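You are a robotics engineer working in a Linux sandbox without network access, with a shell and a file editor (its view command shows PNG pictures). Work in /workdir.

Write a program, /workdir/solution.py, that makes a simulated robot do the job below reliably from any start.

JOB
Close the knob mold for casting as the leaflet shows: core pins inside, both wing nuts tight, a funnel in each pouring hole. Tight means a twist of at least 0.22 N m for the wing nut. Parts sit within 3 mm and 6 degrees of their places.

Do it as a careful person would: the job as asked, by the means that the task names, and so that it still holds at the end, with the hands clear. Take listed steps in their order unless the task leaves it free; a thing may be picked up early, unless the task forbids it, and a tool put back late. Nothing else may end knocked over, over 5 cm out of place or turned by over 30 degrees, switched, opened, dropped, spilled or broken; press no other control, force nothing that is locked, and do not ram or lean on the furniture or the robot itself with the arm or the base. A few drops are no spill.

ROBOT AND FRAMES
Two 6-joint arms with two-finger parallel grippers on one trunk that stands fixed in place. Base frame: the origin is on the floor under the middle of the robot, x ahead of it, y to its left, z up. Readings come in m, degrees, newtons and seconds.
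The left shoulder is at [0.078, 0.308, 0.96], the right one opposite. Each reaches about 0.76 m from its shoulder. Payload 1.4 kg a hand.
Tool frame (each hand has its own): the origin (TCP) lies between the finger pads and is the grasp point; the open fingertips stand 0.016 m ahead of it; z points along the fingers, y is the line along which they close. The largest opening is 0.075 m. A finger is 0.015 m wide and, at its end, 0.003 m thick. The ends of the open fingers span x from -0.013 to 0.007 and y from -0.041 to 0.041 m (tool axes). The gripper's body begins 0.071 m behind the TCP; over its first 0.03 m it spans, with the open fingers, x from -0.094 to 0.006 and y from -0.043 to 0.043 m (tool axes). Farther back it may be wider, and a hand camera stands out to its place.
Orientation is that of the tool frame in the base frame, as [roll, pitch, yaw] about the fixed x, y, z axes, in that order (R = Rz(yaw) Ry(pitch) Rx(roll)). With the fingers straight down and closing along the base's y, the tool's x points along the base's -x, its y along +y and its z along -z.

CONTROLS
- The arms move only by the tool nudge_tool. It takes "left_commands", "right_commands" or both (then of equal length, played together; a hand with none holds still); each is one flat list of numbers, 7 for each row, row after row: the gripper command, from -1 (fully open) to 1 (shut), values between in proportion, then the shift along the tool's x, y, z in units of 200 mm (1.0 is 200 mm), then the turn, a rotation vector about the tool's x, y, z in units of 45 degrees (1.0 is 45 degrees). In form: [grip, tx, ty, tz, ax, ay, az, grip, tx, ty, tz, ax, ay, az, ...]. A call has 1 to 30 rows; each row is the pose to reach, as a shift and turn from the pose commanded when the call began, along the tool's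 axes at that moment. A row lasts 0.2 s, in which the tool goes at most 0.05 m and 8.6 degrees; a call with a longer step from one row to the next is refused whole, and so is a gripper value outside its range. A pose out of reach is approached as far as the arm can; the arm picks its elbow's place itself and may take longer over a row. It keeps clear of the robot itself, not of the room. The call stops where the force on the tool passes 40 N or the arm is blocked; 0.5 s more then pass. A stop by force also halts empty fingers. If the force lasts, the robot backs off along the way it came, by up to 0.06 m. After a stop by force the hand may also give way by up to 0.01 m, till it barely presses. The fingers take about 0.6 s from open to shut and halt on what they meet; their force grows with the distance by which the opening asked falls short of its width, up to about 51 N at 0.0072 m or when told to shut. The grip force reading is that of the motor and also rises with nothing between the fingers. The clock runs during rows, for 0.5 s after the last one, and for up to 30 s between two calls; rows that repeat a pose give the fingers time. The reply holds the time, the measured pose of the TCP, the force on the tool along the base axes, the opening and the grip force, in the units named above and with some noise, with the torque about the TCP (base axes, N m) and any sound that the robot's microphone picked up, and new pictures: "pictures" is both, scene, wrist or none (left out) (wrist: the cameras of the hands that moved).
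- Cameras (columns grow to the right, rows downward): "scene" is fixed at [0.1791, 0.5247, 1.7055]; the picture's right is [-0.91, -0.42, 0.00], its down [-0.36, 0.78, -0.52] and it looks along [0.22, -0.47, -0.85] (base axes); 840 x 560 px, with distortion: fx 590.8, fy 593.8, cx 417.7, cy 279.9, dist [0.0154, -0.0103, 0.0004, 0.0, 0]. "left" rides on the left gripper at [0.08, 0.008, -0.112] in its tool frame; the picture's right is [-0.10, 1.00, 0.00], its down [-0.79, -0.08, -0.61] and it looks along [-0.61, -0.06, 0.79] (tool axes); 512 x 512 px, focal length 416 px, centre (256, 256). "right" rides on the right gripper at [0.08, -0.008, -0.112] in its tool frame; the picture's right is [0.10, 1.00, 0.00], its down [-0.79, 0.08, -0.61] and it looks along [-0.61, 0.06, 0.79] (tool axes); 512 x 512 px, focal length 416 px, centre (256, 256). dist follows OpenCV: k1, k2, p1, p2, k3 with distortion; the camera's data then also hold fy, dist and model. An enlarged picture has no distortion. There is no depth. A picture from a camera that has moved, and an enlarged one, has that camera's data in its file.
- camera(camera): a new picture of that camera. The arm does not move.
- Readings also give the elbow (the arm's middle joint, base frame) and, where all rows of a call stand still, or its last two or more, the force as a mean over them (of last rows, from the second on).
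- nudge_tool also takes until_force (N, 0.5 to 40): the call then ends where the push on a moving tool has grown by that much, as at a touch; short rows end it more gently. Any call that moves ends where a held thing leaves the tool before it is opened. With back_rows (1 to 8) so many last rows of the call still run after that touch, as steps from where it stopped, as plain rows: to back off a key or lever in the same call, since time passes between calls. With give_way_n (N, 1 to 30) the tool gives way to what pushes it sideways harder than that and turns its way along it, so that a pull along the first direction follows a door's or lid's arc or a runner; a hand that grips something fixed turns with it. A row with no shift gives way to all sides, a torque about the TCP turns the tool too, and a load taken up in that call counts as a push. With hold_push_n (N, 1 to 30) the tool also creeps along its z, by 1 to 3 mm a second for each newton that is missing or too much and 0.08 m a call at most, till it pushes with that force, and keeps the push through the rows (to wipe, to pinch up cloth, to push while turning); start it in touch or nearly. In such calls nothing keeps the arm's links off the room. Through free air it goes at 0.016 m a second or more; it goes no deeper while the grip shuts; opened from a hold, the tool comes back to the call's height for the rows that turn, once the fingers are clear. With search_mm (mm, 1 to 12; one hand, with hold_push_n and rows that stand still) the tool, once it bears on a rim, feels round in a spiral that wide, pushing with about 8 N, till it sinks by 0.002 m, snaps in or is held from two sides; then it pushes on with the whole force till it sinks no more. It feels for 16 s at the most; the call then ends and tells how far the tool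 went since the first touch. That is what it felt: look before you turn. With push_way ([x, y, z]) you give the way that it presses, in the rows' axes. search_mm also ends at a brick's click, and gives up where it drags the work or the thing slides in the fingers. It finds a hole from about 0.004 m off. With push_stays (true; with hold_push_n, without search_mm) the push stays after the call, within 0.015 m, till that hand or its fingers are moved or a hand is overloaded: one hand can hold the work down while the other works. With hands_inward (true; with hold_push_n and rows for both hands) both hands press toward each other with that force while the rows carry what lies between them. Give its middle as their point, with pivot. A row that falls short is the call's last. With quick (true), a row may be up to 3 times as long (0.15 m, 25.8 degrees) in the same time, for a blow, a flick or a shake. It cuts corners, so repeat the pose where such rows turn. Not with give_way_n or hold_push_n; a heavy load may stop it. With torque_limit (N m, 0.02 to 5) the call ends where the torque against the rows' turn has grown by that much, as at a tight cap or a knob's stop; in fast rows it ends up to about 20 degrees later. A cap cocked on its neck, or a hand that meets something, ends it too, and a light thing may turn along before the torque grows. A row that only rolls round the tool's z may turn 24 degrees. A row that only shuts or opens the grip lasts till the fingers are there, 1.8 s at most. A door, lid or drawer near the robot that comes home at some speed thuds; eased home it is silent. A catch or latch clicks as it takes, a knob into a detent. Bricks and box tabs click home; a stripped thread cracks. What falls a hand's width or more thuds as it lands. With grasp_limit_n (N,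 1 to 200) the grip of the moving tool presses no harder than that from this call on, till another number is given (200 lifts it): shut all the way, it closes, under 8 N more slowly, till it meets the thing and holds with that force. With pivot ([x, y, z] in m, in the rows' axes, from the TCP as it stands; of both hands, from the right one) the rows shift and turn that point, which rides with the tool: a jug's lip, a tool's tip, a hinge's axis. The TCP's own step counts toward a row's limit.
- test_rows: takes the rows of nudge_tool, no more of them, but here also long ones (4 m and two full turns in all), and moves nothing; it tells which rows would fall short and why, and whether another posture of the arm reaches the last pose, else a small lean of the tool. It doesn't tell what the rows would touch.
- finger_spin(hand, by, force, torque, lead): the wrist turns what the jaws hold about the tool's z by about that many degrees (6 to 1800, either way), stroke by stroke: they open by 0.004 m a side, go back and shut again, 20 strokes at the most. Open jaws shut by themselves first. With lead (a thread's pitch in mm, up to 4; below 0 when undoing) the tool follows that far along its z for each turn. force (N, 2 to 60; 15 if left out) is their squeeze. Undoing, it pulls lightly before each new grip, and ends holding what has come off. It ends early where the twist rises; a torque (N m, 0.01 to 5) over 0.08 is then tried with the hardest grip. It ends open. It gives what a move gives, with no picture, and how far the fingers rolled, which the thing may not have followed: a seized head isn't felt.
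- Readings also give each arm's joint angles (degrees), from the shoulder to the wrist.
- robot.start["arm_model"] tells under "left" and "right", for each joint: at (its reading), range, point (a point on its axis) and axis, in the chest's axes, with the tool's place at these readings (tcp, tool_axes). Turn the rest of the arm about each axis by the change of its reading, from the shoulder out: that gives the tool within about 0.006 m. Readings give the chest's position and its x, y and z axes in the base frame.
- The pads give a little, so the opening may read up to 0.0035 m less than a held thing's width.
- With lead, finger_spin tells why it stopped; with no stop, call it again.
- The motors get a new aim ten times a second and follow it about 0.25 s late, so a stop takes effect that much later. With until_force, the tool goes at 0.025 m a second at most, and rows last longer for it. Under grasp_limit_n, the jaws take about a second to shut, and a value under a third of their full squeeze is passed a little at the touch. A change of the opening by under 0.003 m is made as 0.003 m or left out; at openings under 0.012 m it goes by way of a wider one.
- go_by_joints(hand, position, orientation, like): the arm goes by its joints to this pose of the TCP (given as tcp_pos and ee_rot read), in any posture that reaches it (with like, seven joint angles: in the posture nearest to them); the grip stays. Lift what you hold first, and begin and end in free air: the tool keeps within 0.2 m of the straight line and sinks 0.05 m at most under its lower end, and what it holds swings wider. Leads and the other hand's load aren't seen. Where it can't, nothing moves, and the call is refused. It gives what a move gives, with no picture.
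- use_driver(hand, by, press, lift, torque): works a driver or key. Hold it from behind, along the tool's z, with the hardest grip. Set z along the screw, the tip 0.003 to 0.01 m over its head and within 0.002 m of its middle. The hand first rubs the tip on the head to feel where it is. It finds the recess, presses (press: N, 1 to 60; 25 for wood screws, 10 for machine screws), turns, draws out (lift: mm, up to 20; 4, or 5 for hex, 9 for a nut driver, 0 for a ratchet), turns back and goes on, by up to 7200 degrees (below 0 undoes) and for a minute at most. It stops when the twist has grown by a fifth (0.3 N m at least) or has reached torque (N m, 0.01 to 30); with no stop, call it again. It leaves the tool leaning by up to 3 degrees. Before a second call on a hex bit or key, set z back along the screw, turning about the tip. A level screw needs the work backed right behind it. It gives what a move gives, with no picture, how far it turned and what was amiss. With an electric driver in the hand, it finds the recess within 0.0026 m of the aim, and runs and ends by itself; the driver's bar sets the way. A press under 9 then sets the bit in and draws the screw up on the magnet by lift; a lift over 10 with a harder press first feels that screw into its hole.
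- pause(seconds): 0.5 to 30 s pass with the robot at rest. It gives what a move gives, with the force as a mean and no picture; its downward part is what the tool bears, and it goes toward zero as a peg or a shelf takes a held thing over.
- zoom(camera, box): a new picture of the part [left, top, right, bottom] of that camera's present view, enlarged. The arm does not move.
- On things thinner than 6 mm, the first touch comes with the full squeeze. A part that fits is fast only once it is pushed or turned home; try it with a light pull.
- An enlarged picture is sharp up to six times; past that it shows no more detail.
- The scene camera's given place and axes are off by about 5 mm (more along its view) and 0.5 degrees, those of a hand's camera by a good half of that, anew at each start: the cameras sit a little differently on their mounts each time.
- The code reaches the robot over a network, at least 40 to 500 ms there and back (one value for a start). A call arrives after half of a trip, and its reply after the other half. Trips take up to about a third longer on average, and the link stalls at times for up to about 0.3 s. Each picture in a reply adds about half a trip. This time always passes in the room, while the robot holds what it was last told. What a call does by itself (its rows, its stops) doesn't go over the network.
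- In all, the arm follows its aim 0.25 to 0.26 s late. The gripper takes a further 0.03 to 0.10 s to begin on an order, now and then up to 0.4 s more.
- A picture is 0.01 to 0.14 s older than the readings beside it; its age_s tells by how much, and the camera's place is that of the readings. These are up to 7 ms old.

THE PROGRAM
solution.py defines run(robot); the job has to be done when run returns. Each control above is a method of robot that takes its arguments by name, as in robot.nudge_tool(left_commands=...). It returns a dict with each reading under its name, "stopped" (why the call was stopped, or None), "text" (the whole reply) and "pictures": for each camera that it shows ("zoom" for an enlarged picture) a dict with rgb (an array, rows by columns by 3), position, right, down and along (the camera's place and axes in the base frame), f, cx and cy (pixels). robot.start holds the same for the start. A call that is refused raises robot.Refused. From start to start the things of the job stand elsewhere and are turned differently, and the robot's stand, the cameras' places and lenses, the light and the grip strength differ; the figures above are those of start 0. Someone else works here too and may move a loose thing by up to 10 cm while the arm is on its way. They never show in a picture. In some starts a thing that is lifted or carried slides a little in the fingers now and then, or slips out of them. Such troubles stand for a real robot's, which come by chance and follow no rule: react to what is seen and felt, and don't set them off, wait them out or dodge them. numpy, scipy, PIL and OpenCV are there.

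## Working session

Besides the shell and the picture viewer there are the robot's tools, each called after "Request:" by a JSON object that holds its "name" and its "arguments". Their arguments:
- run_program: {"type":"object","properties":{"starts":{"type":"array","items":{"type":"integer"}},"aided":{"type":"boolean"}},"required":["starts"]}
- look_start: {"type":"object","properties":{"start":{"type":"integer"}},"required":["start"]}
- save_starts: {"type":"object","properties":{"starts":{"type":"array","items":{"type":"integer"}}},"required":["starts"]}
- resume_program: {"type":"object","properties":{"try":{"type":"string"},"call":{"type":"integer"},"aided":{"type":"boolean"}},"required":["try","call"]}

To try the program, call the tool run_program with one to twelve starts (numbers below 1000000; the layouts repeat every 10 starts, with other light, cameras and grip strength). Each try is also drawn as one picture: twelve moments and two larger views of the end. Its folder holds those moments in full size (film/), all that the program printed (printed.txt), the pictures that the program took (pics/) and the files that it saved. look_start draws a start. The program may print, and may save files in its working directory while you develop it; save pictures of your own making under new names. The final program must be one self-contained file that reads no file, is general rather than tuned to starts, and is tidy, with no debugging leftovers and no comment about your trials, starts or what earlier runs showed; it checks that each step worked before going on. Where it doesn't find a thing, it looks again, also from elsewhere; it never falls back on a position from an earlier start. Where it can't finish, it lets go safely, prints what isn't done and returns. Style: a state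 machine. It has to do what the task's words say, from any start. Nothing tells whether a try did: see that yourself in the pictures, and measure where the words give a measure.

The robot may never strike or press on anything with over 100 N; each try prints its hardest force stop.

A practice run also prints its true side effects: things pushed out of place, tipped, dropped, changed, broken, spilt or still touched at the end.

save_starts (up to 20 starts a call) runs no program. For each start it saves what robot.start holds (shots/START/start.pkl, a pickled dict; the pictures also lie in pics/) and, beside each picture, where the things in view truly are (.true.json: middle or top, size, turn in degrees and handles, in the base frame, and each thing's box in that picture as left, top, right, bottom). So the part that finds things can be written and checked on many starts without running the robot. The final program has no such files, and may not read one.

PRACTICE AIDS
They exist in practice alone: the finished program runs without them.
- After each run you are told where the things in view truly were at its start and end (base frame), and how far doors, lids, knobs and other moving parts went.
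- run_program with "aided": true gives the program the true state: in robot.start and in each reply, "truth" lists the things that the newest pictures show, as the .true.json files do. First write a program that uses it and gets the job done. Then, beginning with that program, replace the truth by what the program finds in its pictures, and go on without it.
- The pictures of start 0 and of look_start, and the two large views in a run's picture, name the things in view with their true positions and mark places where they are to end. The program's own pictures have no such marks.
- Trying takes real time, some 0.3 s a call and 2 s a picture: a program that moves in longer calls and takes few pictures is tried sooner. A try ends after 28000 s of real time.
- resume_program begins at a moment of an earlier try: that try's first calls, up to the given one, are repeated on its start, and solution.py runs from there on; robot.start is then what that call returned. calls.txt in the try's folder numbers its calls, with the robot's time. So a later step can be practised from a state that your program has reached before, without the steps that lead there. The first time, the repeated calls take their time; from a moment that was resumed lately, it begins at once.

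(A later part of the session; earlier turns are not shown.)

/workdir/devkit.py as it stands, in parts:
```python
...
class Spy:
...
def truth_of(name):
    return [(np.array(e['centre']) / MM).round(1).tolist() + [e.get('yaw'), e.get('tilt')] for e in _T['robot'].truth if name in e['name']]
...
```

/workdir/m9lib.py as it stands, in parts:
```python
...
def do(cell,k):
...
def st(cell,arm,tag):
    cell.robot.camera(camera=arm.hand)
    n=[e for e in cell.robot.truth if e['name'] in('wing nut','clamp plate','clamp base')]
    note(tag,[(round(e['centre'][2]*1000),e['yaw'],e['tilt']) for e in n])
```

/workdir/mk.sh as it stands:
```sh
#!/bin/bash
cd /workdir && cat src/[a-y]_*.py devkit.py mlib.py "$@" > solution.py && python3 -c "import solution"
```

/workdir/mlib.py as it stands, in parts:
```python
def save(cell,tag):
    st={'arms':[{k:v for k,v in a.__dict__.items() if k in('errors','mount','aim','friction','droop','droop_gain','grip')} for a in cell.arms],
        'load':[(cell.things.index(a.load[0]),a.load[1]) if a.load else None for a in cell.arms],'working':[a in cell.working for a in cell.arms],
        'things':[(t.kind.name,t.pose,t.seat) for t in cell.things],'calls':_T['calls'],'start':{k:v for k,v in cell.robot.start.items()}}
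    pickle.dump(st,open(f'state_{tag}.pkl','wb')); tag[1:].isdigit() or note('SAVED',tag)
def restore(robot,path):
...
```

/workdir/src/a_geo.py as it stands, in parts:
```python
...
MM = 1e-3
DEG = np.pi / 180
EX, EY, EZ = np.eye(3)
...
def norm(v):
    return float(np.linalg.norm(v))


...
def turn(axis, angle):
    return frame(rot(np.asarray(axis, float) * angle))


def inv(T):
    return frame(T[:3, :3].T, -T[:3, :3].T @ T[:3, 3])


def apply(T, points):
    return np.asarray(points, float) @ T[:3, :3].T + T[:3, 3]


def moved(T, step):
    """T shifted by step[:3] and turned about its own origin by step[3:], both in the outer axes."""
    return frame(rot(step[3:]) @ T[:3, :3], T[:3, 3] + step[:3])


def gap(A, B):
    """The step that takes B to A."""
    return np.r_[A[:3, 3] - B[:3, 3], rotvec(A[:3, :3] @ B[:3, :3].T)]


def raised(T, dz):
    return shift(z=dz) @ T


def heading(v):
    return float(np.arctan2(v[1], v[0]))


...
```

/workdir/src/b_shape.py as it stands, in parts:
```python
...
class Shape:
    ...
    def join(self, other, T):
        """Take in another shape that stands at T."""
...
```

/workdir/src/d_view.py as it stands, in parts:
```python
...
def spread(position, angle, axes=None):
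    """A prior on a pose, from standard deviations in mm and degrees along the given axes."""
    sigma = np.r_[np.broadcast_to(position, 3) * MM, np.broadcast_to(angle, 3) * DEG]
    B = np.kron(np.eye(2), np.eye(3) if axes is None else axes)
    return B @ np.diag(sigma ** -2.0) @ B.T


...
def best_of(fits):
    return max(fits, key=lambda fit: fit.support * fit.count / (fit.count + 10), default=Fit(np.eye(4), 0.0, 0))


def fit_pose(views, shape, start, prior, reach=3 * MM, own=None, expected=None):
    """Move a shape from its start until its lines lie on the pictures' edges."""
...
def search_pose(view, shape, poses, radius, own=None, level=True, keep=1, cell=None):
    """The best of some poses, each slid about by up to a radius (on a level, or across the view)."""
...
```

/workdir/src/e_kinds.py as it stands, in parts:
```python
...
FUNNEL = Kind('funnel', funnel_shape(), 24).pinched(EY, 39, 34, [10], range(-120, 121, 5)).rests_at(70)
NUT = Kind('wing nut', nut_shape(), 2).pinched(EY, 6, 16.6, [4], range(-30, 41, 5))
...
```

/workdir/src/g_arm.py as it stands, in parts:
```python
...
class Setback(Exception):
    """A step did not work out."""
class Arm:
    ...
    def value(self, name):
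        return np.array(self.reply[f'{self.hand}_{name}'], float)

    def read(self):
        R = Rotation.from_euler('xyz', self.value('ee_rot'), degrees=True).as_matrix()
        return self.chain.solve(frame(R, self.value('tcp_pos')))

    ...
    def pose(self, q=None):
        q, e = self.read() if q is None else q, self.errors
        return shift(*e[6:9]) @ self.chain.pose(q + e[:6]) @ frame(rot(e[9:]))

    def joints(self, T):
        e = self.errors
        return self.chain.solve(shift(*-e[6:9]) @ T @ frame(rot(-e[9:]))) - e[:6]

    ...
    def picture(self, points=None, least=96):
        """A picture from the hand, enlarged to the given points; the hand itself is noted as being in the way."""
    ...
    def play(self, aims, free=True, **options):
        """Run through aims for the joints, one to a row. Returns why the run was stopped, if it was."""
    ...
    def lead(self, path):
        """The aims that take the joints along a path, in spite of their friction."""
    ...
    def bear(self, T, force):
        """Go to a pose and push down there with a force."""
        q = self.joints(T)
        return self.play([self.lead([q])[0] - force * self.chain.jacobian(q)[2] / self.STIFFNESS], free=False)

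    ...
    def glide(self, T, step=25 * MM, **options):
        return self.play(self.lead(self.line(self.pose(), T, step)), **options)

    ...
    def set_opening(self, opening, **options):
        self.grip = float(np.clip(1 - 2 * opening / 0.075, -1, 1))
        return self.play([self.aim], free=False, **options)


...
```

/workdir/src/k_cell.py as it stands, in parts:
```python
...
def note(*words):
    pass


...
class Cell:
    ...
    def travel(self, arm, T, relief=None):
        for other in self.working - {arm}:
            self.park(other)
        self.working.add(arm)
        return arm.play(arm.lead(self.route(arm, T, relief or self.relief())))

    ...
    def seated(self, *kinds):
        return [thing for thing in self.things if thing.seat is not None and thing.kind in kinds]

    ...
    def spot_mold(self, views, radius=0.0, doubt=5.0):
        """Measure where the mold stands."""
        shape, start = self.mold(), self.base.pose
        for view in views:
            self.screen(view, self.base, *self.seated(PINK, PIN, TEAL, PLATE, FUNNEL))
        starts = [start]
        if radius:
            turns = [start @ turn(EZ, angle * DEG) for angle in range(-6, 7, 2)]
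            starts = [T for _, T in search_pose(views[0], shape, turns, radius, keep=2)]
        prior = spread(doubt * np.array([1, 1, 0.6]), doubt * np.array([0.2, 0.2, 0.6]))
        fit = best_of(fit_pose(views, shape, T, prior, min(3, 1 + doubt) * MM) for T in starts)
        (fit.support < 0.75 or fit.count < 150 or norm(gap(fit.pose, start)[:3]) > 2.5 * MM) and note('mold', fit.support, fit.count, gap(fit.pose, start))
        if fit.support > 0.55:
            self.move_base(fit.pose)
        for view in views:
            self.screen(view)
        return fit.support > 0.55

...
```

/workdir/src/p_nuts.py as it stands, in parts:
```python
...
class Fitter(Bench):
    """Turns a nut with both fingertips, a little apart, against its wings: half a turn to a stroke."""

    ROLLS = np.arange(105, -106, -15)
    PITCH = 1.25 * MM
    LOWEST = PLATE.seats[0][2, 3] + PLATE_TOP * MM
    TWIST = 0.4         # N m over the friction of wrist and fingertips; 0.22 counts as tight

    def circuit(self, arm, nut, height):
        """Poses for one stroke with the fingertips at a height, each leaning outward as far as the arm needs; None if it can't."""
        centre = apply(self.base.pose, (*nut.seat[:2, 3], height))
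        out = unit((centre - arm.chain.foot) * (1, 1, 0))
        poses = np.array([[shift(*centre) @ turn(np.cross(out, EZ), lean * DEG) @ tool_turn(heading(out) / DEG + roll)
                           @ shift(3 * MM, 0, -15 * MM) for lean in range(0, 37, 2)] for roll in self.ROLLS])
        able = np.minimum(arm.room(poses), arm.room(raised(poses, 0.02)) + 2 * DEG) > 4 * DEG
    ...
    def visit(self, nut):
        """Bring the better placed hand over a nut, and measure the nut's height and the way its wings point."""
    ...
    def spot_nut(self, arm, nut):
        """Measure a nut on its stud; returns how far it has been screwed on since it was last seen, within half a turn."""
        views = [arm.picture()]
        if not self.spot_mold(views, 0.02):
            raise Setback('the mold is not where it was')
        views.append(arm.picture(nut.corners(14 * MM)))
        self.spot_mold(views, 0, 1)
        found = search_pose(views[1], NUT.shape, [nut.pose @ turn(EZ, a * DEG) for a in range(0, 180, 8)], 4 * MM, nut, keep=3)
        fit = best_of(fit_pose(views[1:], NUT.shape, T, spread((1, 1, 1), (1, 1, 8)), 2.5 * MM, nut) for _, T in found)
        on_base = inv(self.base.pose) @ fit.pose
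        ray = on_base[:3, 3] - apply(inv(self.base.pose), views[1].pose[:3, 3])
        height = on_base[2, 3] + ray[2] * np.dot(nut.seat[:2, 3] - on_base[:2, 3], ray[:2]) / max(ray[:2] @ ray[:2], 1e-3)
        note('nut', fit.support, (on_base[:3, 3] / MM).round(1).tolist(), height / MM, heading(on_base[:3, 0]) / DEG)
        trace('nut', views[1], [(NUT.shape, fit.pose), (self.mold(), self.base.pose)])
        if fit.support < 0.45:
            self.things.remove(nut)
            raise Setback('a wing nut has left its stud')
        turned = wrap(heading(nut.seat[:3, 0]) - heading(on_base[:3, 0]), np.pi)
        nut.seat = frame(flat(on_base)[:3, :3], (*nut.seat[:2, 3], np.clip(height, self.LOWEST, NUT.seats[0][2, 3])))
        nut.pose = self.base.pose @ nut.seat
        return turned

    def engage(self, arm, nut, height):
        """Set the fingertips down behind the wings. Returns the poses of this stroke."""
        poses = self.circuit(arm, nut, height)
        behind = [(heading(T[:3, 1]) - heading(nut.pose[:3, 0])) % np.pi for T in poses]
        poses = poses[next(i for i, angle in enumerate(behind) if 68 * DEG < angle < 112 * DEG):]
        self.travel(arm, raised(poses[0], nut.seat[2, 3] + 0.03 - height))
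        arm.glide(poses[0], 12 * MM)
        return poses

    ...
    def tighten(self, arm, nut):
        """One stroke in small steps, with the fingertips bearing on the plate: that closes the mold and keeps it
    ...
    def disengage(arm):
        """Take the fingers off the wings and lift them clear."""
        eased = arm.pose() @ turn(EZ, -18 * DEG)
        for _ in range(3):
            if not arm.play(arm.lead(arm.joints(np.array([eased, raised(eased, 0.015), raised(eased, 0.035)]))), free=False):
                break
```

```bash
cd /workdir; cut -c1-700 runs/036*/log.txt | head -70
```

```text
[343 724s] mold 0.842 236 [2.1 -2.8 -1.3 -0.7 0.4 -0.4]
[344 724s] nut 0.816 [82.5, -0.0, 79.7] 78.4 -14.9
[361 748s] <nudge_tool> {} stopped in row 1 (left hand): the held thing left the tool; the commanded pose is now the measured one
[375 762s] twists -0.07/0/9/-1 0.05/0/11/-2 0.16/1/11/-3 0.09/1/11/-3 0.06/1/10/-3 0.14/1/10/-3 0.12/0/10/-2 0.09/2/9/-0 0.14/2/9/1 0.09/3/9/3 0.03/2/10/4 0.14/3/10/5 0.14/2/8/7 -0.01/0/1/8 0.11/1/11/10 0.08/2/6/11 0.11/2/7/12 0.16/1/8/12 0.08/2/9/12 0.14/1/10/12 0.11/1/11/12 0.04/1/9/12 0.10/1/9/12 0.09/0/10/12 0.10/0/10/12 0.12/0/8/12 0.13/0/9/12 0.14/0/9/12 [0.2 6.1 -4.7 1.7 -1.2 6.8]
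[377 764s] mold 0.781 279 [-1.3 2.6 5.3 1.9 0.5 -0.4]
[378 764s] nut 0.806 [79.5, 0.9, 79.5] 74.7 157
[379 764s] st [(823, -91.0, 0), (841, 96.0, 0), (840, 65.0, 0), (795, -91.0, 0)]
[379 764s] left ok False turned 8.37 [[375.0, 85.0, 795.0, -91.0, 0]]
[381 773s] mold 0.858 598 [-2.1 1.6 -4.8 0.3 -0.1 0.9]
[382 773s] nut 0.776 [-84.0, -0.3, 78.0] 72.9 7.22
[413 810s] twists 0.04/0/4/-3 0.08/0/9/-5 0.14/1/10/-7 0.10/2/3/-9 0.12/2/8/-11 0.10/1/8/-12 0.09/3/3/-12 0.10/1/7/-12 0.09/2/3/-12 0.15/2/6/-12 0.10/2/2/-12 0.10/1/7/-12 0.10/2/3/-12 0.09/1/6/-12 0.12/2/3/-12 0.11/2/2/-12 0.11/2/4/-12 0.12/2/3/-12 0.11/2/6/-12 0.15/2/8/-12 0.12/2/8/-12 0.11/2/5/-12 0.09/1/5/-12 0.08/1/6/-10 0.11/1/6/-9 0.14/0/7/-7 0.08/0/7/-5 0.11/1/6/-3 [-2.3 5.7 -5.6 -0.5 1.2 5.5]
[416 812s] nut 0.759 [-81.9, -0.2, 76.2] 76.4 176
[417 812s] st [(823, -91.0, 0), (840, -94.0, 0), (840, 65.0, 0), (795, -91.0, 0)]
[417 812s] left ok False turned 11.7 [[375.0, 86.0, 795.0, -91.0, 0]]
[419 818s] mold 0.975 236 [2.2 -3.3 -1.7 -0.5 0.1 -0.3]
[420 818s] nut 0.79 [82.5, -0.3, 78.3] 76.7 -25.1
[453 858s] twists -0.05/0/10/-1 0.11/0/9/-1 0.06/0/10/-2 0.07/1/10/-2 0.08/0/9/-2 0.07/0/11/-1 0.03/0/12/-1 0.10/1/10/0 0.06/1/10/1 0.07/2/10/1 0.13/2/9/1 0.13/2/7/1 0.11/1/11/1 0.07/2/9/1 0.17/1/11/2 0.14/2/5/3 0.11/2/8/3 0.16/2/8/4 0.15/2/9/4 0.13/2/8/5 0.13/1/9/5 0.14/1/10/6 0.13/1/9/6 0.12/1/9/7 0.15/1/8/8 0.05/2/9/9 0.15/0/8/10 0.12/0/10/11 0.17/1/8/12 0.07/0/8/12 [-1.6 2.5 -3.3 1.2 -1.2 1.4]
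[456 860s] nut 0.707 [80.7, 1.0, 76.9] 73.7 -26.6
[457 860s] st [(823, -91.0, 0), (840, -94.0, 0), (840, -118.0, 0), (795, -91.0, 0)]
[457 860s] left ok False turned 1.46 [[375.0, 86.0, 795.0, -91.0, 0]]
[459 867s] mold 0.879 662 [-0.3 4.5 -1. 1.2 0.1 0.1]
[460 867s] nut 0.755 [-83.1, 0.4, 76.9] 74.5 -2.59
[491 905s] twists 0.01/1/6/-2 0.08/1/7/-4 0.03/0/10/-6 0.16/0/8/-7 0.07/2/5/-9 0.17/1/8/-10 0.05/1/12/-12 0.14/2/7/-12 0.10/1/8/-12 0.14/1/4/-12 0.09/2/7/-12 0.08/3/4/-12 0.07/3/6/-12 0.10/2/4/-12 0.13/2/5/-12 0.10/2/4/-12 0.10/2/3/-12 0.13/2/6/-12 0.14/2/5/-12 0.11/2/7/-12 0.11/3/6/-12 0.06/3/8/-12 0.10/3/6/-12 0.06/4/6/-12 0.08/5/7/-12 0.10/4/9/-12 0.15/5/8/-12 0.12/5/8/-12 [-3.2 -2.6 -5.1 -3.5 2.8 5.5]
[492 907s] <nudge_tool> {} stopped in row 4 (left hand): the held thing left the tool; the commanded pose is now the measured one
[495 908s] nut 0.698 [-82.4, 0.9, 77.0] 75.8 5.74
[496 908s] st [(823, -91.0, 0), (839, 96.0, 0), (840, -117.0, 0), (795, -91.0, 0)]
[496 908s] left ok False turned -8.33 [[374.0, 86.0, 795.0, -91.0, 0]]
[498 915s] mold 0.908 262 [0.3 -3.2 1.1 -0.2 0.3 0.1]
[499 915s] nut 0.889 [81.7, 0.2, 78.0] 75.8 -27.7
[534 958s] twists 0.03/0/10/-1 0.00/0/11/-2 0.05/1/11/-2 0.10/1/10/-2 0.09/2/12/-3 0.14/0/16/-3 0.06/0/7/-4 0.02/1/10/-4 0.08/1/8/-4 0.10/0/15/-4 0.04/1/8/-4 0.13/2/7/-4 0.08/2/10/-4 0.11/0/7/-3 0.14/1/6/-3 0.11/2/6/-3 0.14/1/12/-3 0.20/1/6/-3 0.14/1/6/-3 0.16/1/8/-3 0.16/0/8/-3 0.12/1/10/-3 0.13/2/10/-3 0.13/0/11/-3 0.12/0/8/-2 0.12/0/10/-1 0.15/1/9/0 0.17/1/9/2 0.15/1/8/3 0.19/0/8/5 0.11/1/9/6 0.14/0/7/8 [0.3 3.5 -4.5 0.9 -0.2 1.6]
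[537 959s] nut 0.75 [80.9, 0.6, 77.3] 75.1 -25.4
[538 959s] st [(823, -91.0, 0), (839, 96.0, 0), (839, 64.0, 0), (795, -91.0, 0)]
[538 959s] left ok False turned -2.36 [[374.0, 86.0, 795.0, -91.0, 0]]
[541 966s] nut 0.832 [-82.6, 0.6, 77.1] 75.3 -173
[572 1004s] twists 0.04/1/8/-2 0.13/1/10/-2 0.08/1/10/-3 0.05/2/9/-4 0.07/1/7/-5 0.08/2/9/-7 0.08/1/9/-8 0.07/2/6/-10 0.08/2/8/-11 0.09/1/7/-12 0.09/1/11/-12 0.10/2/4/-12 0.11/2/8/-12 0.15/1/5/-12 0.12/2/5/-12 0.12/2/4/-12 0.11/2/6/-11 0.13/2/11/-11 0.16/2/6/-10 0.10/1/8/-10 0.09/1/8/-9 0.14/1/6/-7 0.09/0/6/-5 0.09/0/7/-2 0.05/0/8/1 0.08/1/6/4 0.06/0/6/6 0.15/0/4/9 [-0.9 5. -3.7 1.6 -0.1 6.7]
[575 1006s] nut 0.765 [-82.7, 0.4, 78.3] 76.6 179
[576 1006s] st [(823, -91.0, 0), (839, -92.0, 0), (839, 64.0, 0), (795, -91.0, 0)]
[576 1006s] left ok False turned 7.38 [[374.0, 86.0, 795.0, -91.0, 0]]
[578 1012s] mold 0.924 236 [1.9 -3.6 -0.9 -0.3 -0. -0.2]
[579 1012s] nut 0.839 [82.2, 0.1, 77.9] 76.4 154
[620 1060s] twists -0.03/0/8/-1 0.02/0/9/-2 0.04/0/8/-3 0.08/1/10/-4 0.14/2/10/-6 0.05/2/8/-8 0.04/1/10/-10 0.07/1/5/-11 0.14/1/11/-12 0.17/2/9/-12 0.06/2/7/-12 0.07/1/9/-12 0.12/2/9/-12 0.16/2/9/-12 0.17/1/9/-12 0.11/1/4/-12 0.07/2/12/-12 0.12/2/9/-12 0.13/1/9/-12 0.09/2/7/-12 0.14/2/8/-12 0.12/2/8/-12 0.15/1/8/-12 0.13/1/8/-12 0.15/2/11/-12 0.15/2/7/-12 0.17/1/9/-12 0.10/2/9/-12 0.12/3/9/-12 0.16/4/9/-12 0.10/5/9/-12 0.06/5/11/-12 0.17/6/10/-12 0.10/5/10/-12 0.18/7/9/-12 0.19/6/9/-12 0.11/7/10/-12 0.41/14/10/-12 [-1.9 -0.5 -4.2 -2.2 3. 1.5]
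[621 1063s] <nudge_tool> {} stopped in row 5 (left hand): the held thing left the tool; the commanded pose is now the measured one
[624 1064s] nut 0.788 [82.1, 1.0, 77.1] 76 -11.3
[625 1064s] st [(823, -91.0, 0), (839, -92.0, 0), (839, -103.0, 0), (795, -91.0, 0)]
[625 1064s] left ok False turned -14.9 [[374.0, 86.0, 795.0, -91.0, 0]]
[627 1072s] mold 0.737 651 [-1.8 5. -0.8 0.6 0.4 0.5]
[628 1072s] mold 0.706 897 [-0.1 -0.2 0.3 -0. 0.1 -0.1]
[628 1072s] nut 0.767 [-82.4, -0.0, 76.9] 74.2 0.287
[679 1129s] twists -0.02/0/10/-2 0.07/0/7/-3 0.11/0/9/-4 0.07/2/8/-5 0.14/3/9/-7 0.08/0/13/-8 0.09/3/3/-10 0.21/5/7/-11 0.12/5/4/-12 0.16/3/10/-12 0.20/6/3/-12 0.20/6/3/-12 0.04/5/9/-12 0.20/6/6/-12 0.18/6/5/-12 0.20/8/3/-12 0.22/8/3/-12 0.21/8/3/-12 0.20/9/3/-12 0.17/8/3/-12 0.11/9/4/-12 0.20/10/3/-12 0.22/10/2/-12 0.24/11/2/-12 0.30/11/2/-12 0.32/12/2/-12 0.31/11/4/-12 0.23/12/4/-12 0.23/11/7/-12 0.18/11/10/-12 0.21/10/6/-12 0.20/10/5/-12 0.23/10/6/-12 0.21/10/8/-12 0.14/10/7/-12 0.12/11/7/-12 0.14/10/8/-12 0.18/10/8/-12 0.15/10/6/-12 0.17/9/7/-12 0.10/10/7/-12 0.17/9/7/-12 0.14/11/7/-12 0.24/11/7/-12 0.16/10/7/-12 0.28/10/8/-12 0.35/13/8/-12 0.51/15/7/-12 [-2.3 -3.2 -5.1 -3.8 2.4 2.1]
[680 1130s] <nudge_tool> {} stopped in row 5 (left hand): the held thing left the tool; the commanded pose is now the measured one
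[682 1132s] mold 0.944 419 [-2.8 -1.6 -0.2 -0.6 0.7 -0.6]
[683 1132s] nut 0.796 [-82.3, -0.4, 77.7] 77.5 11.5
[684 1132s] st [(823, -92.0, 0), (839, 100.0, 0), (839, -103.0, 0), (795, -92.0, 0)]
[684 1132s] left ok True turned -11.2 [[372.0, 87.0, 795.0, -92.0, 0]]
[686 1139s] mold 0.826 263 [3.4 -3.7 1.2 -0.4 -0.6 -0.3]
[687 1139s] nut 0.842 [82.2, -0.0, 77.9] 76.2 -12
[703 1162s] twists -0.07/1/4/-1 0.12/2/12/-1 0.20/5/8/-2 0.39/10/10/-1 0.41/12/4/-1 0.54/16/10/-1 0.54/17/7/-1 0.52/23/5/-1 0.52/24/12/-2 0.47/23/7/-2 0.52/23/8/-3 0.57/22/8/-4 0.50/22/9/-5 [-1.5 9.7 -5.6 2.1 0.5 3.3]
[704 1164s] <nudge_tool> {} stopped in row 5 (left hand): the held thing left the tool; the commanded pose is now the measured one
[706 1165s] mold 0.242 748 [11.1 0.1 0.5 0.2 -0.6 -4. ]
```

```bash
cd /workdir; cut -c1-560 runs/035*/log.txt | grep -v "mold\|nudge" | head -40; grep -n "def tighten(" -A24 runs/035_start27/solution.py
```

```text
[344 724s] nut 0.729 [82.7, 0.8, 78.6] 166
[377 764s] twists -0.03/0/8 0.05/0/11 0.07/2/11 0.14/2/11 0.06/1/12 0.09/1/9 0.10/3/11 0.11/3/10 0.14/4/9 0.10/2/10 0.01/0/3 0.08/1/12 0.13/1/7 0.07/1/8 0.14/1/9 0.11/0/9 0.07/1/8 0.10/0/12 0.08/0/10 0.11/0/12 0.14/0/12 0.15/0/11 0.09/0/11 0.19/0/10 0.15/0/11 0.16/0/10 0.19/1/10 0.18/1/10 0.16/1/9 0.13/1/11 [3.5 10.8 -5.2 1.5 -0.1 6.7]
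[380 766s] nut 0.386 [82.7, 0.8, 76.6] -5.52
1745:    def tighten(self, arm, nut):
1746-        """One stroke in small steps, with the fingertips bearing on the plate: that closes the mold and keeps it
1747-        from sliding. Tells whether the nut came to withstand the twist."""
1748-        poses = self.engage(arm, nut, PLATE.seats[0][2, 3] + (PLATE_TOP + 3) * MM)
1749-        arm.set_opening(0.021)
1750-        path = [moved(a, gap(b, a) * i / 6) for a, b in zip(poses, poses[1:]) for i in range(6)]
1751-        twists, at, log = [], 0, []
1752-        while at < len(path):
1753-            arm.bear(path[at], 12)
1754-            twists.append(arm.value('wrist_torque')[2])
1755-            log.append('%.2f/%.0f/%.0f' % (twists[-1], arm.value('finger_force'), arm.value('ft_force')[2]))
1756-            gained = twists[-1] - np.median(twists[1:4] or twists)
1757-            if gained > self.TWIST or np.sum(np.array(twists) > self.TWIST) > 8:
1758-                break
1759-            at += 3 if gained < 0.1 else 1
1760-        note('twists', *log, gap(arm.pose(), path[min(at, len(path) - 1)]))
1761-        self.disengage(arm)
1762-        return gained > self.TWIST
1763-
1764-    @staticmethod
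1765-    def disengage(arm):
1766-        """Take the fingers off the wings and lift them clear."""
1767-        eased = arm.pose() @ turn(EZ, -18 * DEG)
1768-        for _ in range(3):
1769-            if not arm.play(arm.lead(arm.joints(np.array([eased, raised(eased, 0.015), raised(eased, 0.035)]))), free=False):
```

```bash
cd /workdir; ls runs/036_start27/film; python3 -c "
from PIL import Image
im=Image.open('runs/036_start27/film.png'); print(im.size)
w,h=im.size
im.crop((0,int(h*0.55),w,h)).save('v/a.png')"; cat runs/036_start27/printed.txt | tail -5
```

```text
00_717s.png
01_755s.png
02_796s.png
03_838s.png
04_883s.png
05_930s.png
06_930s.png
07_979s.png
08_1032s.png
09_1086s.png
10_1146s.png
11_1165s.png
(1280, 1000)
    ok=cell.tighten(arm,nut); turned=cell.spot_nut(arm,nut); st(cell,arm,'st'); note(arm.hand,'ok',ok,'turned',turned/DEG,truth_of('base'))
                                     ~~~~~~~~~~~~~^^^^^^^^^
  File "solution.py", line 1705, in spot_nut
    raise Setback('the mold is not where it was')
<run_path>.Setback: the mold is not where it was
```

View /workdir/v/a.png

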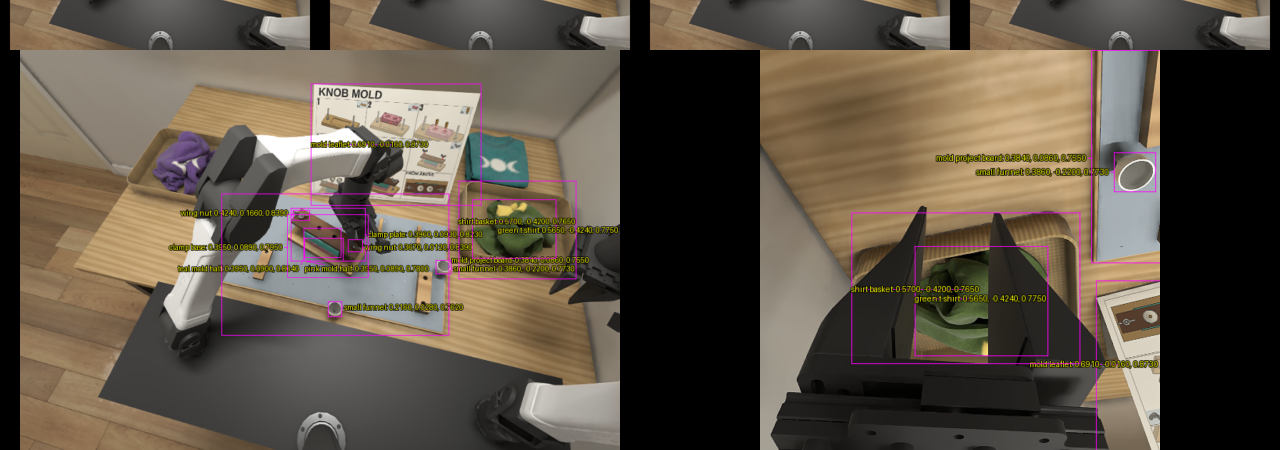

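```bash
cd /workdir; python3 - <<'E'
s=open('src/p_nuts.py').read()
a=s.index('    def tighten('); b=s.index('    @staticmethod\n    def disengage')
s=s[:a]+'''    def tighten(self, arm, nut):
        """One stroke in small steps, with the fingertips bearing on the plate: that closes the mold and keeps it
        from sliding. Tells whether the nut came to withstand the twist."""
        poses = self.engage(arm, nut, self.LOWEST + 3 * MM)
        arm.set_opening(0.021)
        path = [moved(a, gap(b, a) * i / 8) for a, b in zip(poses, poses[1:]) for i in range(8)]
        at, tight, log = 0, False, []
        while at < len(path) and not tight:
            arm.bear(path[at], 18)
            twist, spread_by = arm.value('wrist_torque')[2], arm.value('finger_force')
            strayed = norm(apply(inv(path[at]) @ arm.pose(), (0, 0, 0.015))[:2] - (0, 0))
            log.append('%.2f/%.0f/%.0f/%.0f' % (twist, spread_by, arm.value('ft_force')[2], strayed / MM))
            tight = twist > self.TWIST + 0.1 or twist > self.TWIST and spread_by > 9
            if strayed > 6 * MM and twist < 0.3:
                log.append('C')
                arm.play(arm.lead([arm.joints(raised(path[max(at - 4, 0)], MM))]), free=False)
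            at += 4 if twist < 0.22 and spread_by < 4 else 2 if twist < 0.33 else 1
        note('twists', *log, gap(arm.pose(), path[min(at, len(path) - 1)]))
        self.disengage(arm)
        return tight

'''+s[b:]
s=s.replace("TWIST = 0.4         # N m over the friction of wrist and fingertips; 0.22 counts as tight","TWIST = 0.5         # N m; up to 0.2 of that is the friction of wrist and fingertips, and 0.22 counts as tight")
s=s.replace("68 * DEG < angle < 112 * DEG","78 * DEG < angle < 112 * DEG")
s=s.replace('''        if not self.spot_mold(views, 0.02):
            raise Setback('the mold is not where it was')
        views.append(arm.picture(nut''','''        if not self.spot_mold(views, 0.02):
            raise Setback('the mold is not where it was')
        views.append(arm.picture(nut''')
open('src/p_nuts.py','w').write(s)
s=open('src/k_cell.py').read()
s=s.replace('''        starts = [start]
        if radius:
            turns = [start @ turn(EZ, angle * DEG) for angle in range(-6, 7, 2)]
            starts = [T for _, T in search_pose(views[0], shape, turns, radius, keep=2)]
        prior = spread(doubt * np.array([1, 1, 0.6]), doubt * np.array([0.2, 0.2, 0.6]))
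        fit = best_of(fit_pose(views, shape, T, prior, min(3, 1 + doubt) * MM) for T in starts)
''','''        prior = spread(doubt * np.array([1, 1, 0.6]), doubt * np.array([0.2, 0.2, 0.6]))
        starts = [start]
        if radius:
            turns = [start @ turn(EZ, angle * DEG) for angle in range(-6, 7, 2)]
            starts = [T for _, T in search_pose(views[0], shape, turns, radius, keep=2)]
        fit = best_of(fit_pose(views, shape, T, prior, min(3, 1 + doubt) * MM) for T in starts)
''')
open('src/k_cell.py','w').write(s)
E
cat > m10.py <<'E'
Job=Fitter
def tighten_all(cell):
    nuts=cell.seated(NUT)[::-1]; held=False
    for n in range(16):
        nut=nuts[n%2]; arm=cell.visit(nut)
        ok=cell.tighten(arm,nut); turned=cell.spot_nut(arm,nut); st(cell,arm,'st'); note(arm.hand,'ok',ok,'turned',turned/DEG,truth_of('base'))
        if held and ok and abs(turned)<8*DEG: break
        held=ok
    save(cell,'tight')
def run(robot):
    robot=Spy(robot); cell=restore(robot,'/workdir/runs/031_start27/state_near.pkl')
    tighten_all(cell)
    do(cell,FUNNEL)
E
./mk.sh m9lib.py m10.py; ls runs/031_start27/*.pkl; grep SAVED runs/031_start27/log.txt
```

```text
runs/031_start27/state_near.pkl
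runs/031_start27/tape.pkl
[363 775s] SAVED near
```

Request:
{"name": "resume_program", "arguments": {"try": "031_start27", "call": 363, "aided": true}}

```text
start 27: the program ran to its end; ended at 1228 s after 326 calls; force stops 0; side effects: none; picture: runs/037_start27/film.png
truly, at the start (base frame, m): pink mold half middle [0.245, 0.315, 0.765], turned 51.0 degrees; teal mold half middle [0.507, 0.372, 0.765], turned -13.0 degrees; clamp plate middle [0.485, -0.105, 0.766], turned -90.0 degrees; core pin middle [0.417, 0.311, 0.766], turned -25.0 degrees; small funnel middle [0.387, -0.221, 0.773], turned -106.0 degrees; core pin middle [0.242, 0.13, 0.766], turned -57.0 degrees; small funnel middle [0.216, 0.028, 0.762], turned 160.0 degrees; wing nut middle [0.304, -0.131, 0.759], turned -162.0 degrees; wing nut middle [0.271, 0.084, 0.759], turned -11.0 degrees; clamp base middle [0.375, 0.085, 0.795], turned -90.0 degrees; mold project board middle [0.385, 0.085, 0.755], turned -90.0 degrees; mold leaflet middle [0.691, -0.016, 0.873], turned -82.0 degrees; green t-shirt middle [0.565, -0.424, 0.775], its own corners (two of the hem, then the upper outer ends) [[0.522, -0.424, 0.745], [0.565, -0.44, 0.745], [0.614, -0.504, 0.745], [0.554, -0.318, 0.747]], the middle of its top edge [0.616, -0.399, 0.745], 20% lying open
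truly, at the end (base frame, m): pink mold half middle [0.375, 0.087, 0.78], turned -91.0 degrees; teal mold half middle [0.375, 0.087, 0.804], turned -91.0 degrees; clamp plate middle [0.375, 0.087, 0.823], turned -92.0 degrees; small funnel middle [0.374, 0.063, 0.833], turned -166.0 degrees; core pin middle [0.374, 0.063, 0.789], turned -94.0 degrees; small funnel middle [0.216, 0.028, 0.762], turned 160.0 degrees; wing nut middle [0.373, 0.004, 0.839], turned -54.0 degrees; clamp base middle [0.375, 0.086, 0.795], turned -91.0 degrees; mold project board middle [0.385, 0.086, 0.755], turned -90.0 degrees; green t-shirt middle [0.565, -0.424, 0.775], its own corners (two of the hem, then the upper outer ends) [[0.522, -0.424, 0.745], [0.565, -0.44, 0.745], [0.614, -0.504, 0.745], [0.554, -0.318, 0.747]], the middle of its top edge [0.616, -0.399, 0.745], 20% lying open; shirt basket middle [0.57, -0.42, 0.765], turned -90.0 degrees
```

```bash
cd /workdir; cut -c1-640 runs/037*/log.txt | grep -v "mold\|left the tool" | head -90
```

```text
[366 780s] nut 0.831 [82.0, -0.4, 79.7] 77.1 -15.3
[401 824s] twists -0.03/0/15/5 0.12/1/16/4 0.14/3/16/4 0.07/2/25/3 0.13/1/14/6 C 0.09/0/15/5 0.14/1/16/4 0.13/0/15/4 0.11/2/15/4 0.16/2/16/3 0.11/2/10/3 0.05/2/16/2 0.13/2/13/3 0.19/2/23/2 0.13/1/15/3 0.14/2/12/3 0.23/0/14/3 0.20/0/14/3 0.12/0/15/3 0.20/0/14/4 0.15/1/15/6 0.13/1/13/7 C 0.13/0/15/5 0.12/0/16/6 0.16/0/16/6 0.23/0/16/6 C 0.12/0/15/3 0.12/0/15/4 0.13/0/14/5 [-1.5 4.9 -6. 0.6 0.8 7. ]
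[404 826s] nut 0.768 [81.0, 1.4, 77.9] 74.8 158
[405 826s] st [(823, -92.0, 0), (839, 95.0, 0), (839, 66.0, 0), (795, -91.0, 0)]
[405 826s] left ok False turned 6.97 [[375.0, 86.0, 795.0, -91.0, 0]]
[408 833s] nut 0.717 [-83.1, -0.4, 77.0] 73 -173
[424 855s] twists 0.09/0/10/4 0.08/0/13/5 0.09/0/13/6 0.10/0/12/7 C 0.13/1/13/7 C 0.08/0/10/8 C 0.09/0/14/7 C 0.19/1/13/6 C [-1.3 1.8 -2.3 0.6 0.4 13.2]
[427 857s] nut 0.793 [-83.0, -0.1, 77.9] 75.8 173
[428 857s] st [(823, -91.0, 0), (839, 83.0, 0), (839, 66.0, 0), (795, -91.0, 0)]
[428 857s] left ok False turned 14.3 [[375.0, 86.0, 795.0, -91.0, 0]]
[431 864s] nut 0.845 [82.0, -0.1, 78.2] 76.1 157
[464 905s] twists 0.00/1/16/6 C 0.02/1/16/8 C 0.08/0/16/6 C 0.06/2/15/6 C 0.08/1/16/5 0.14/2/15/4 0.13/0/15/5 0.06/1/16/4 0.17/1/12/5 0.11/1/16/4 0.10/0/12/5 0.10/1/14/4 0.08/2/13/4 0.17/0/16/3 0.10/2/13/3 0.13/2/12/3 0.15/1/14/3 0.16/1/14/3 0.21/0/15/4 0.19/1/12/4 0.25/5/16/5 0.36/8/14/5 0.38/10/14/5 0.35/12/13/5 0.45/14/15/6 0.52/14/15/5 [-1.4 -4.8 -5.9 -1.8 0.6 5.2]
[468 909s] nut 0.784 [82.0, 0.8, 76.6] 75.2 38.1
[469 909s] st [(823, -92.0, 0), (839, 82.0, 0), (839, -54.0, 0), (795, -91.0, 0)]
[469 909s] left ok True turned -61.2 [[375.0, 86.0, 795.0, -91.0, 0]]
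[472 915s] nut 0.732 [-82.5, -0.4, 76.6] 73.3 -5.84
[510 964s] twists -0.03/1/11/7 C 0.08/0/16/9 C 0.04/0/17/8 C 0.06/0/17/8 C 0.08/0/16/7 C 0.11/2/15/6 C 0.06/2/16/5 0.12/2/10/5 0.12/1/16/5 0.13/1/10/6 0.11/2/16/7 C 0.09/2/16/4 0.16/2/10/5 0.16/1/10/6 0.11/2/11/6 C 0.14/1/13/2 0.12/1/14/3 0.12/1/11/3 0.19/1/13/4 0.15/1/15/3 0.16/1/14/4 0.17/1/15/3 0.12/1/12/3 0.15/1/11/4 0.16/1/13/4 0.31/5/12/6 0.71/9/14/5 [-4.1 2.1 -6.5 -0.1 1. 6.4]
[514 967s] nut 0.763 [-82.2, -0.2, 76.7] 75.9 20
[515 967s] st [(823, -91.0, 0), (839, -71.0, 0), (839, -54.0, 0), (795, -91.0, 0)]
[515 967s] left ok True turned -25.8 [[375.0, 86.0, 795.0, -91.0, 0]]
[518 973s] nut 0.733 [82.3, -0.2, 77.7] 75.9 38.1
[530 989s] twists 0.00/0/17/2 0.08/0/13/1 0.13/0/17/1 0.08/0/14/2 0.13/0/14/1 0.15/0/15/2 0.31/4/15/1 0.41/9/15/2 0.59/10/14/2 [-1.5 -0.4 -5.5 -0.4 0.4 5.5]
[534 992s] nut 0.792 [81.8, 0.6, 77.1] 75.3 37.9
[535 992s] st [(823, -92.0, 0), (839, -71.0, 0), (839, -54.0, 0), (795, -91.0, 0)]
[535 992s] left ok True turned 0.188 [[375.0, 86.0, 795.0, -91.0, 0]]
[535 992s] SAVED tight
[535 992s] plan funnel right 0.00768 True w 0.034 lean put 0.595 part tilt 0.595
[538 1002s] spot funnel 0.99 221 [-5.4 -2.2 -1.2 -0.4 0.6 -0. ]
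[538 1002s] approach [-5.2 -2. -1.2 -0.4 0.6 0. ] lean 0.737
[541 1007s] closed 0.0323 54.4 [0.1 1. -0.5 0.1 0.4 0.4]
[543 1008s] load 0.955 174 0.744 [1.2 -0.8 -0.3 1.3 0.8 -0. ]
[543 1008s] plan funnel right 0.00546 True w 0.034 lean put 1.89 part tilt 0.595
[550 1020s] hover [-0.8 0.3 18. -0.2 0. 0.1]
[553 1024s] hover [-0.1 -1.6 22.7 0.3 -0.2 -0.1]
[556 1028s] hover [1. 0.1 23.3 0.1 -0.2 0.1]
[559 1032s] hover [-0.9 0.6 20.5 0.1 -0.1 -0.1]
[560 1035s] down [2.2 1. 16.9 0.2 -0.4 -0.1] [1.0, -0.8, 7.9]
[562 1035s] seen [2.3 0.8 18.3 0.1 -0.3 -0.1]
[563 1054s] <nudge_tool> {'hold_push_n': 9, 'search_mm': 3, 'push_way': [0.00014067411953695027, 0.0098198869690667, 0.9999517738524728]} the right tool went since the first touch: [0.0001, -0.0005, -0.0002]
[566 1055s] felt [4.7 3.2 18.3 3.5 -3.2 -0.2] [-1.2, -1.7, 1.8]
[574 1065s] hover [-0.6 -0.2 19. 0.1 -0.3 0. ]
[577 1069s] hover [0.5 1.3 21.5 0.2 -0.3 -0.2]
[580 1072s] hover [0. 0.6 20.6 0.2 0.1 0. ]
[581 1076s] down [1. 0. 15.9 0.1 -0.3 0. ] [4.5, 0.8, 8.8]
[583 1076s] seen [1.3 -0.2 17.5 -0.1 -0.4 0. ]
[584 1094s] <nudge_tool> {'hold_push_n': 9, 'search_mm': 3, 'push_way': [-0.006900977960842629, 0.0027976051532176455, 0.9999722745699456]} the right tool went since the first touch: [0.0001, 0.0002, -0.0002]
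[587 1095s] felt [3.5 2.6 17.7 3. -2.9 -1.3] [-1.2, -1.2, 2.6]
[592 1102s] load 0.971 171 0.54 [-0.8 0.3 -0.3 -0.4 -1.1 -0. ]
[595 1105s] hover [0.6 0.4 22. 0.1 -0.2 0.1]
[598 1109s] hover [-1.1 -0.6 17.8 -0.3 0.3 0. ]
[601 1113s] hover [-0.6 -0.8 19.7 -0.3 -0.1 -0.3]
[604 1116s] hover [0.7 -0.7 21.7 0.3 -0.1 -0.2]
[605 1120s] down [0.6 0.5 7.7 -0.1 -0.2 0.1] [3.0, 2.5, 1.2]
[606 1121s] seat [1.4 -0.3 0.4 0.1 -0.1 -0.2] [1.8, -0.5, 7.2]
[611 1125s] PLACED funnel 0.995 222 [-0.1 0.1 0.6 -0.5 -0.2 0. ]
[611 1125s] [[374.0, 63.0, 833.0, -166.0, 0], [216.0, 28.0, 762.0, 160.0, 0]]
[611 1125s] SAVED funnel1
[611 1125s] plan funnel left 0.000299 True w 0.034 lean put 0.605 part tilt 0.605
[613 1137s] <nudge_tool> {} stopped in row 20 (left hand): the arm was blocked (arm near the robot's body); the commanded pose is now the measured one
[614 1137s] spot funnel 0.998 202 [0.4 -1.6 2.3 -0.7 0.1 -0. ]
[614 1137s] approach [0.5 -1.3 2.3 -0.7 0.1 0. ] lean 0.733
[615 1138s] <nudge_tool> {} left hand out of reach, approached as far as the arm can: row 2 (row 2: the arm would meet the robot's body; short by 0.007 m and 1.0 degrees)
[616 1139s] <nudge_tool> {} left hand out of reach, approached as far as the arm can: row 1 (row 1: the arm would meet the robot's body; short by 0.02 m and 1.0 degrees)
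[617 1141s] closed 0 41.9 [6.4 3.4 33.2 0.2 0.5 1.2]
[619 1144s] SETBACK the fingers missed the funnel
[619 1144s] plan funnel left 0.000737 True w 0.034 lean put 0.605 part tilt 0.605
[620 1145s] <nudge_tool> {} left hand out of reach, approached as far as the arm can: row 3 (row 3: the arm would meet the robot's body; short by 0.005 m and 0.0 degrees)
[621 1145s] spot funnel 0.99 221 [-0.8 -1.7 0. -0.1 -0.1 0.3]
[621 1145s] approach [-0.8 -1.7 0. -0.1 -0.1 0. ] lean 0.827
[622 1147s] <nudge_tool> {} left hand out of reach, approached as far as the arm can: row 1 (row 1: the arm would meet the robot's body; short by 0.013 m and 0.0 degrees)
[623 1148s] <nudge_tool> {} left hand out of reach, approached as far as the arm can: row 1 (row 1: the arm would meet the robot's body; short by 0.011 m and 0.0 degrees)
[624 1149s] closed 0 41.5 [-0.1 2.4 52.9 0.7 0.9 -0.1]
[626 1152s] SETBACK the fingers missed the funnel
[626 1152s] plan funnel left 0.000857 True w 0.034 lean put 0.605 part tilt 0.605
[627 1153s] <nudge_tool> {} left hand out of reach, approached as far as the arm can: row 3 (row 3: the arm would meet the robot's body; short by 0.004 m and 0.0 degrees)
[628 1153s] spot funnel 0.99 221 [-0. -0.1 0. -0.1 -0. 0.1]
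[628 1153s] approach [-0.1 -0.1 0. -0.1 -0. 0. ] lean 0.884
[629 1155s] <nudge_tool> {} left hand out of reach, approached as far as the arm can: row 1 (row 1: the arm would meet the robot's body; short by 0.023 m and 0.0 degrees)
[630 1156s] <nudge_tool> {} left hand out of reach, approached as far as the arm can: row 1 (row 1: the arm would meet the robot's body; short by 0.011 m and 0.0 degrees)
[631 1157s] closed 0 41.4 [-0.4 -1.6 52.5 0.2 0.2 0. ]
[633 1160s] SETBACK the fingers missed the funnel
[633 1160s] plan funnel left 0.000937 True w 0.034 lean put 0.605 part tilt 0.605
[635 1162s] spot funnel 0.99 221 [1.2 0.8 -0.3 -0. 0.1 -0.2]
[635 1162s] approach [1.2 0.8 -0.3 -0. 0.1 -0. ] lean 0.889
[636 1163s] <nudge_tool> {} left hand out of reach, approached as far as the arm can: row 1 (row 1: the arm would meet the robot's body; short by 0.02 m and 0.0 degrees)
[637 1164s] <nudge_tool> {} left hand out of reach, approached as far as the arm can: row 1 (row 1: the arm would meet the robot's body; short by 0.01 m and 0.0 degrees)
[638 1166s] closed 0 42.2 [-2. -1.5 48.4 0.3 0.1 0.1]
[640 1168s] SETBACK the fingers missed the funnel
[640 1168s] plan funnel left 0.000944 True w 0.034 lean put 0.605 part tilt 0.605
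[642 1170s] spot funnel 0.99 222 [0.1 -0.8 0.6 -0.1 0.1 -0.2]
```

```bash
cd /workdir; cat > m11.py <<'E'
Job=Fitter
def twist(cell,arm,nut,sign,force,top,span=120):
    poses=cell.circuit(arm,nut,cell.LOWEST+3*MM)[::sign]
    behind=[(heading(T[:3,1])-heading(nut.pose[:3,0]))%np.pi for T in poses]
    poses=poses[next(i for i,a in enumerate(behind) if 80*DEG<a<100*DEG):]
    cell.travel(arm,raised(poses[0],.03)); arm.glide(poses[0],12*MM); arm.set_opening(.021)
    path=[moved(a,gap(b,a)*i/8) for a,b in zip(poses,poses[1:]) for i in range(8)]; log=[]; at=8
    while at<min(len(path),span/1.875):
        arm.bear(path[at],force); mz=arm.value('wrist_torque')[2]*sign
        log.append('%.0f:%.2f/%.0f'%(heading(arm.pose()[:3,1])/DEG,mz,arm.value('finger_force')))
        if mz>top: break
        at+=1 if at<40 or mz>.2 else 3
    note(sign,force,' '.join(log),arm.value('ft_force')[2])
    e=arm.pose()@turn(EZ,-18*DEG*sign)
    for _ in range(3):
        if not arm.play(arm.lead(arm.joints(np.array([e,raised(e,.015),raised(e,.035)]))),free=False): break
    cell.spot_nut(arm,nut); st(cell,arm,'st')
def run(robot):
    robot=Spy(robot); cell=restore(robot,'/workdir/runs/037_start27/state_tight.pkl')
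    a,b=sorted(cell.seated(NUT),key=lambda n:n.pose[1,3])
    arm=cell.visit(a); twist(cell,arm,a,-1,20,.9,110)
    arm=cell.visit(a); twist(cell,arm,a,1,32,.85,180)
    arm=cell.visit(a); twist(cell,arm,a,-1,20,.9,110)
    arm=cell.visit(b); twist(cell,arm,b,-1,20,.9,110)
E
./mk.sh m9lib.py m11.py
```

```text
(no output)
```

Request:
{"name": "resume_program", "arguments": {"try": "037_start27", "call": 535, "aided": true}}

```text
start 27: the program ran to its end; ended at 1234 s after 215 calls; force stops 0; side effects: none; picture: runs/038_start27/film.png
truly, at the start (base frame, m): pink mold half middle [0.245, 0.315, 0.765], turned 51.0 degrees; teal mold half middle [0.507, 0.372, 0.765], turned -13.0 degrees; clamp plate middle [0.485, -0.105, 0.766], turned -90.0 degrees; core pin middle [0.417, 0.311, 0.766], turned -25.0 degrees; small funnel middle [0.387, -0.221, 0.773], turned -106.0 degrees; core pin middle [0.242, 0.13, 0.766], turned -57.0 degrees; small funnel middle [0.216, 0.028, 0.762], turned 160.0 degrees; wing nut middle [0.304, -0.131, 0.759], turned -162.0 degrees; wing nut middle [0.271, 0.084, 0.759], turned -11.0 degrees; clamp base middle [0.375, 0.085, 0.795], turned -90.0 degrees; mold project board middle [0.385, 0.085, 0.755], turned -90.0 degrees; mold leaflet middle [0.691, -0.016, 0.873], turned -82.0 degrees; green t-shirt middle [0.565, -0.424, 0.775], its own corners (two of the hem, then the upper outer ends) [[0.522, -0.424, 0.745], [0.565, -0.44, 0.745], [0.614, -0.504, 0.745], [0.554, -0.318, 0.747]], the middle of its top edge [0.616, -0.399, 0.745], 20% lying open
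truly, at the end (base frame, m): pink mold half middle [0.375, 0.088, 0.78], turned -91.0 degrees; teal mold half middle [0.375, 0.088, 0.804], turned -91.0 degrees; clamp plate middle [0.375, 0.088, 0.823], turned -91.0 degrees; small funnel middle [0.387, -0.22, 0.773], turned -106.0 degrees; small funnel middle [0.216, 0.028, 0.762], turned 160.0 degrees; wing nut middle [0.376, 0.169, 0.839], turned -1.0 degrees; wing nut middle [0.373, 0.005, 0.839], turned 13.0 degrees; clamp base middle [0.375, 0.087, 0.795], turned -91.0 degrees; mold project board middle [0.385, 0.086, 0.755], turned -90.0 degrees; green t-shirt middle [0.565, -0.424, 0.775], its own corners (two of the hem, then the upper outer ends) [[0.522, -0.424, 0.745], [0.565, -0.44, 0.745], [0.614, -0.504, 0.745], [0.554, -0.318, 0.747]], the middle of its top edge [0.616, -0.399, 0.745], 20% lying open; shirt basket middle [0.57, -0.42, 0.765], turned -90.0 degrees; mold leaflet middle [0.691, -0.016, 0.873], turned -82.0 degrees
```

```bash
cd /workdir; cut -c1-900 runs/038*/log.txt | grep -v "mold\|left the tool" | head -40
```

```text
[538 998s] nut 0.728 [81.8, -0.1, 77.7] 75.2 38.3
[585 1049s] -1 20 46:0.12/0 48:0.11/0 49:0.09/0 51:0.11/0 53:0.16/2 55:0.11/1 57:0.07/0 59:0.07/0 61:0.12/0 62:0.06/0 64:0.09/1 66:0.12/2 68:0.12/1 70:0.13/2 71:0.10/1 73:0.14/1 75:0.14/0 77:0.16/1 79:0.17/0 81:0.22/1 83:0.16/0 84:0.19/1 87:0.10/1 88:0.13/0 90:0.15/0 92:0.24/1 93:0.21/0 95:0.21/1 97:0.22/1 99:0.23/0 101:0.19/0 102:0.20/1 104:0.24/1 106:0.25/1 108:0.15/2 113:0.24/2 115:0.24/2 117:0.23/2 119:0.27/2 121:0.19/3 127:0.25/3 129:0.17/4 134:0.21/3 136:0.18/3 15.2
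[589 1052s] nut 0.707 [82.2, -0.2, 76.8] 75.5 99
[590 1052s] st [(823, -91.0, 0), (839, -71.0, 0), (839, 9.0, 0), (795, -91.0, 0)]
[593 1059s] nut 0.778 [81.6, -0.9, 77.7] 73.8 99.5
[641 1113s] 1 32 92:0.14/2 91:0.17/1 89:0.20/1 87:0.15/1 85:0.12/0 84:0.18/0 81:0.16/0 80:0.16/0 78:0.18/1 76:0.16/2 74:0.15/1 72:0.22/1 70:0.10/3 68:0.14/2 67:0.14/2 65:0.13/2 63:0.13/0 61:0.18/0 59:0.14/0 58:0.21/0 55:0.20/0 53:0.17/0 52:0.19/0 50:0.19/0 48:0.17/1 46:0.26/1 44:0.17/0 42:0.18/0 41:0.11/0 39:0.19/0 37:0.21/0 35:0.19/0 33:0.24/0 31:0.23/0 29:0.20/0 24:0.26/0 22:0.27/0 20:0.30/0 18:0.30/0 17:0.20/0 11:0.24/0 9:0.19/0 6:0.60/5 5:0.82/7 4:0.95/7 24.6
[645 1116s] nut 0.742 [81.4, 0.1, 77.2] 74.6 38.5
[646 1116s] st [(823, -92.0, 0), (839, -71.0, 0), (839, -54.0, 0), (795, -91.0, 0)]
[649 1122s] nut 0.679 [82.0, -0.4, 77.5] 74.9 -142
[695 1172s] -1 20 46:0.15/0 48:0.06/0 49:0.12/0 51:0.10/0 53:0.10/0 55:0.05/0 57:0.07/0 59:0.10/0 61:0.08/0 63:0.09/1 64:0.13/0 66:0.12/0 68:0.10/0 70:0.10/0 71:0.11/1 73:0.14/1 76:0.11/1 77:0.13/2 79:0.12/1 81:0.17/1 83:0.14/1 85:0.11/0 86:0.13/0 89:0.19/1 90:0.13/0 92:0.16/1 94:0.13/0 96:0.15/0 98:0.11/1 99:0.13/0 101:0.18/1 103:0.19/1 105:0.24/0 106:0.21/1 108:0.22/2 110:0.21/1 112:0.16/1 117:0.19/1 123:0.20/1 129:0.23/2 130:0.19/2 136:0.24/2 138:0.21/1 15.8
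[698 1174s] nut 0.737 [82.3, 0.0, 76.7] 75.8 104
[699 1174s] st [(823, -91.0, 0), (839, -71.0, 0), (839, 13.0, 0), (795, -91.0, 0)]
[702 1181s] nut 0.705 [-82.5, -0.0, 77.1] 74.5 20.1
[745 1229s] -1 20 37:0.09/0 39:0.06/0 40:0.13/0 42:0.07/1 44:0.10/0 46:0.07/0 48:0.10/0 49:0.08/0 51:0.14/1 53:0.08/1 55:0.16/1 57:0.09/1 59:0.17/0 61:0.19/2 63:0.09/0 65:0.05/1 67:0.07/0 68:0.08/1 70:0.09/1 72:0.15/1 74:0.10/1 76:0.10/0 77:0.14/0 79:0.06/0 81:0.10/0 83:0.13/0 85:0.14/0 87:0.06/0 88:0.09/0 90:0.14/0 92:0.12/0 94:0.11/0 96:0.14/1 101:0.24/1 103:0.19/1 108:0.20/1 114:0.20/3 119:0.27/4 121:0.17/4 127:0.16/4 15.5
[749 1232s] nut 0.677 [-81.7, -0.7, 77.2] 74.3 90.2
[750 1232s] st [(823, -91.0, 0), (839, -1.0, 0), (839, 13.0, 0), (795, -91.0, 0)]
```

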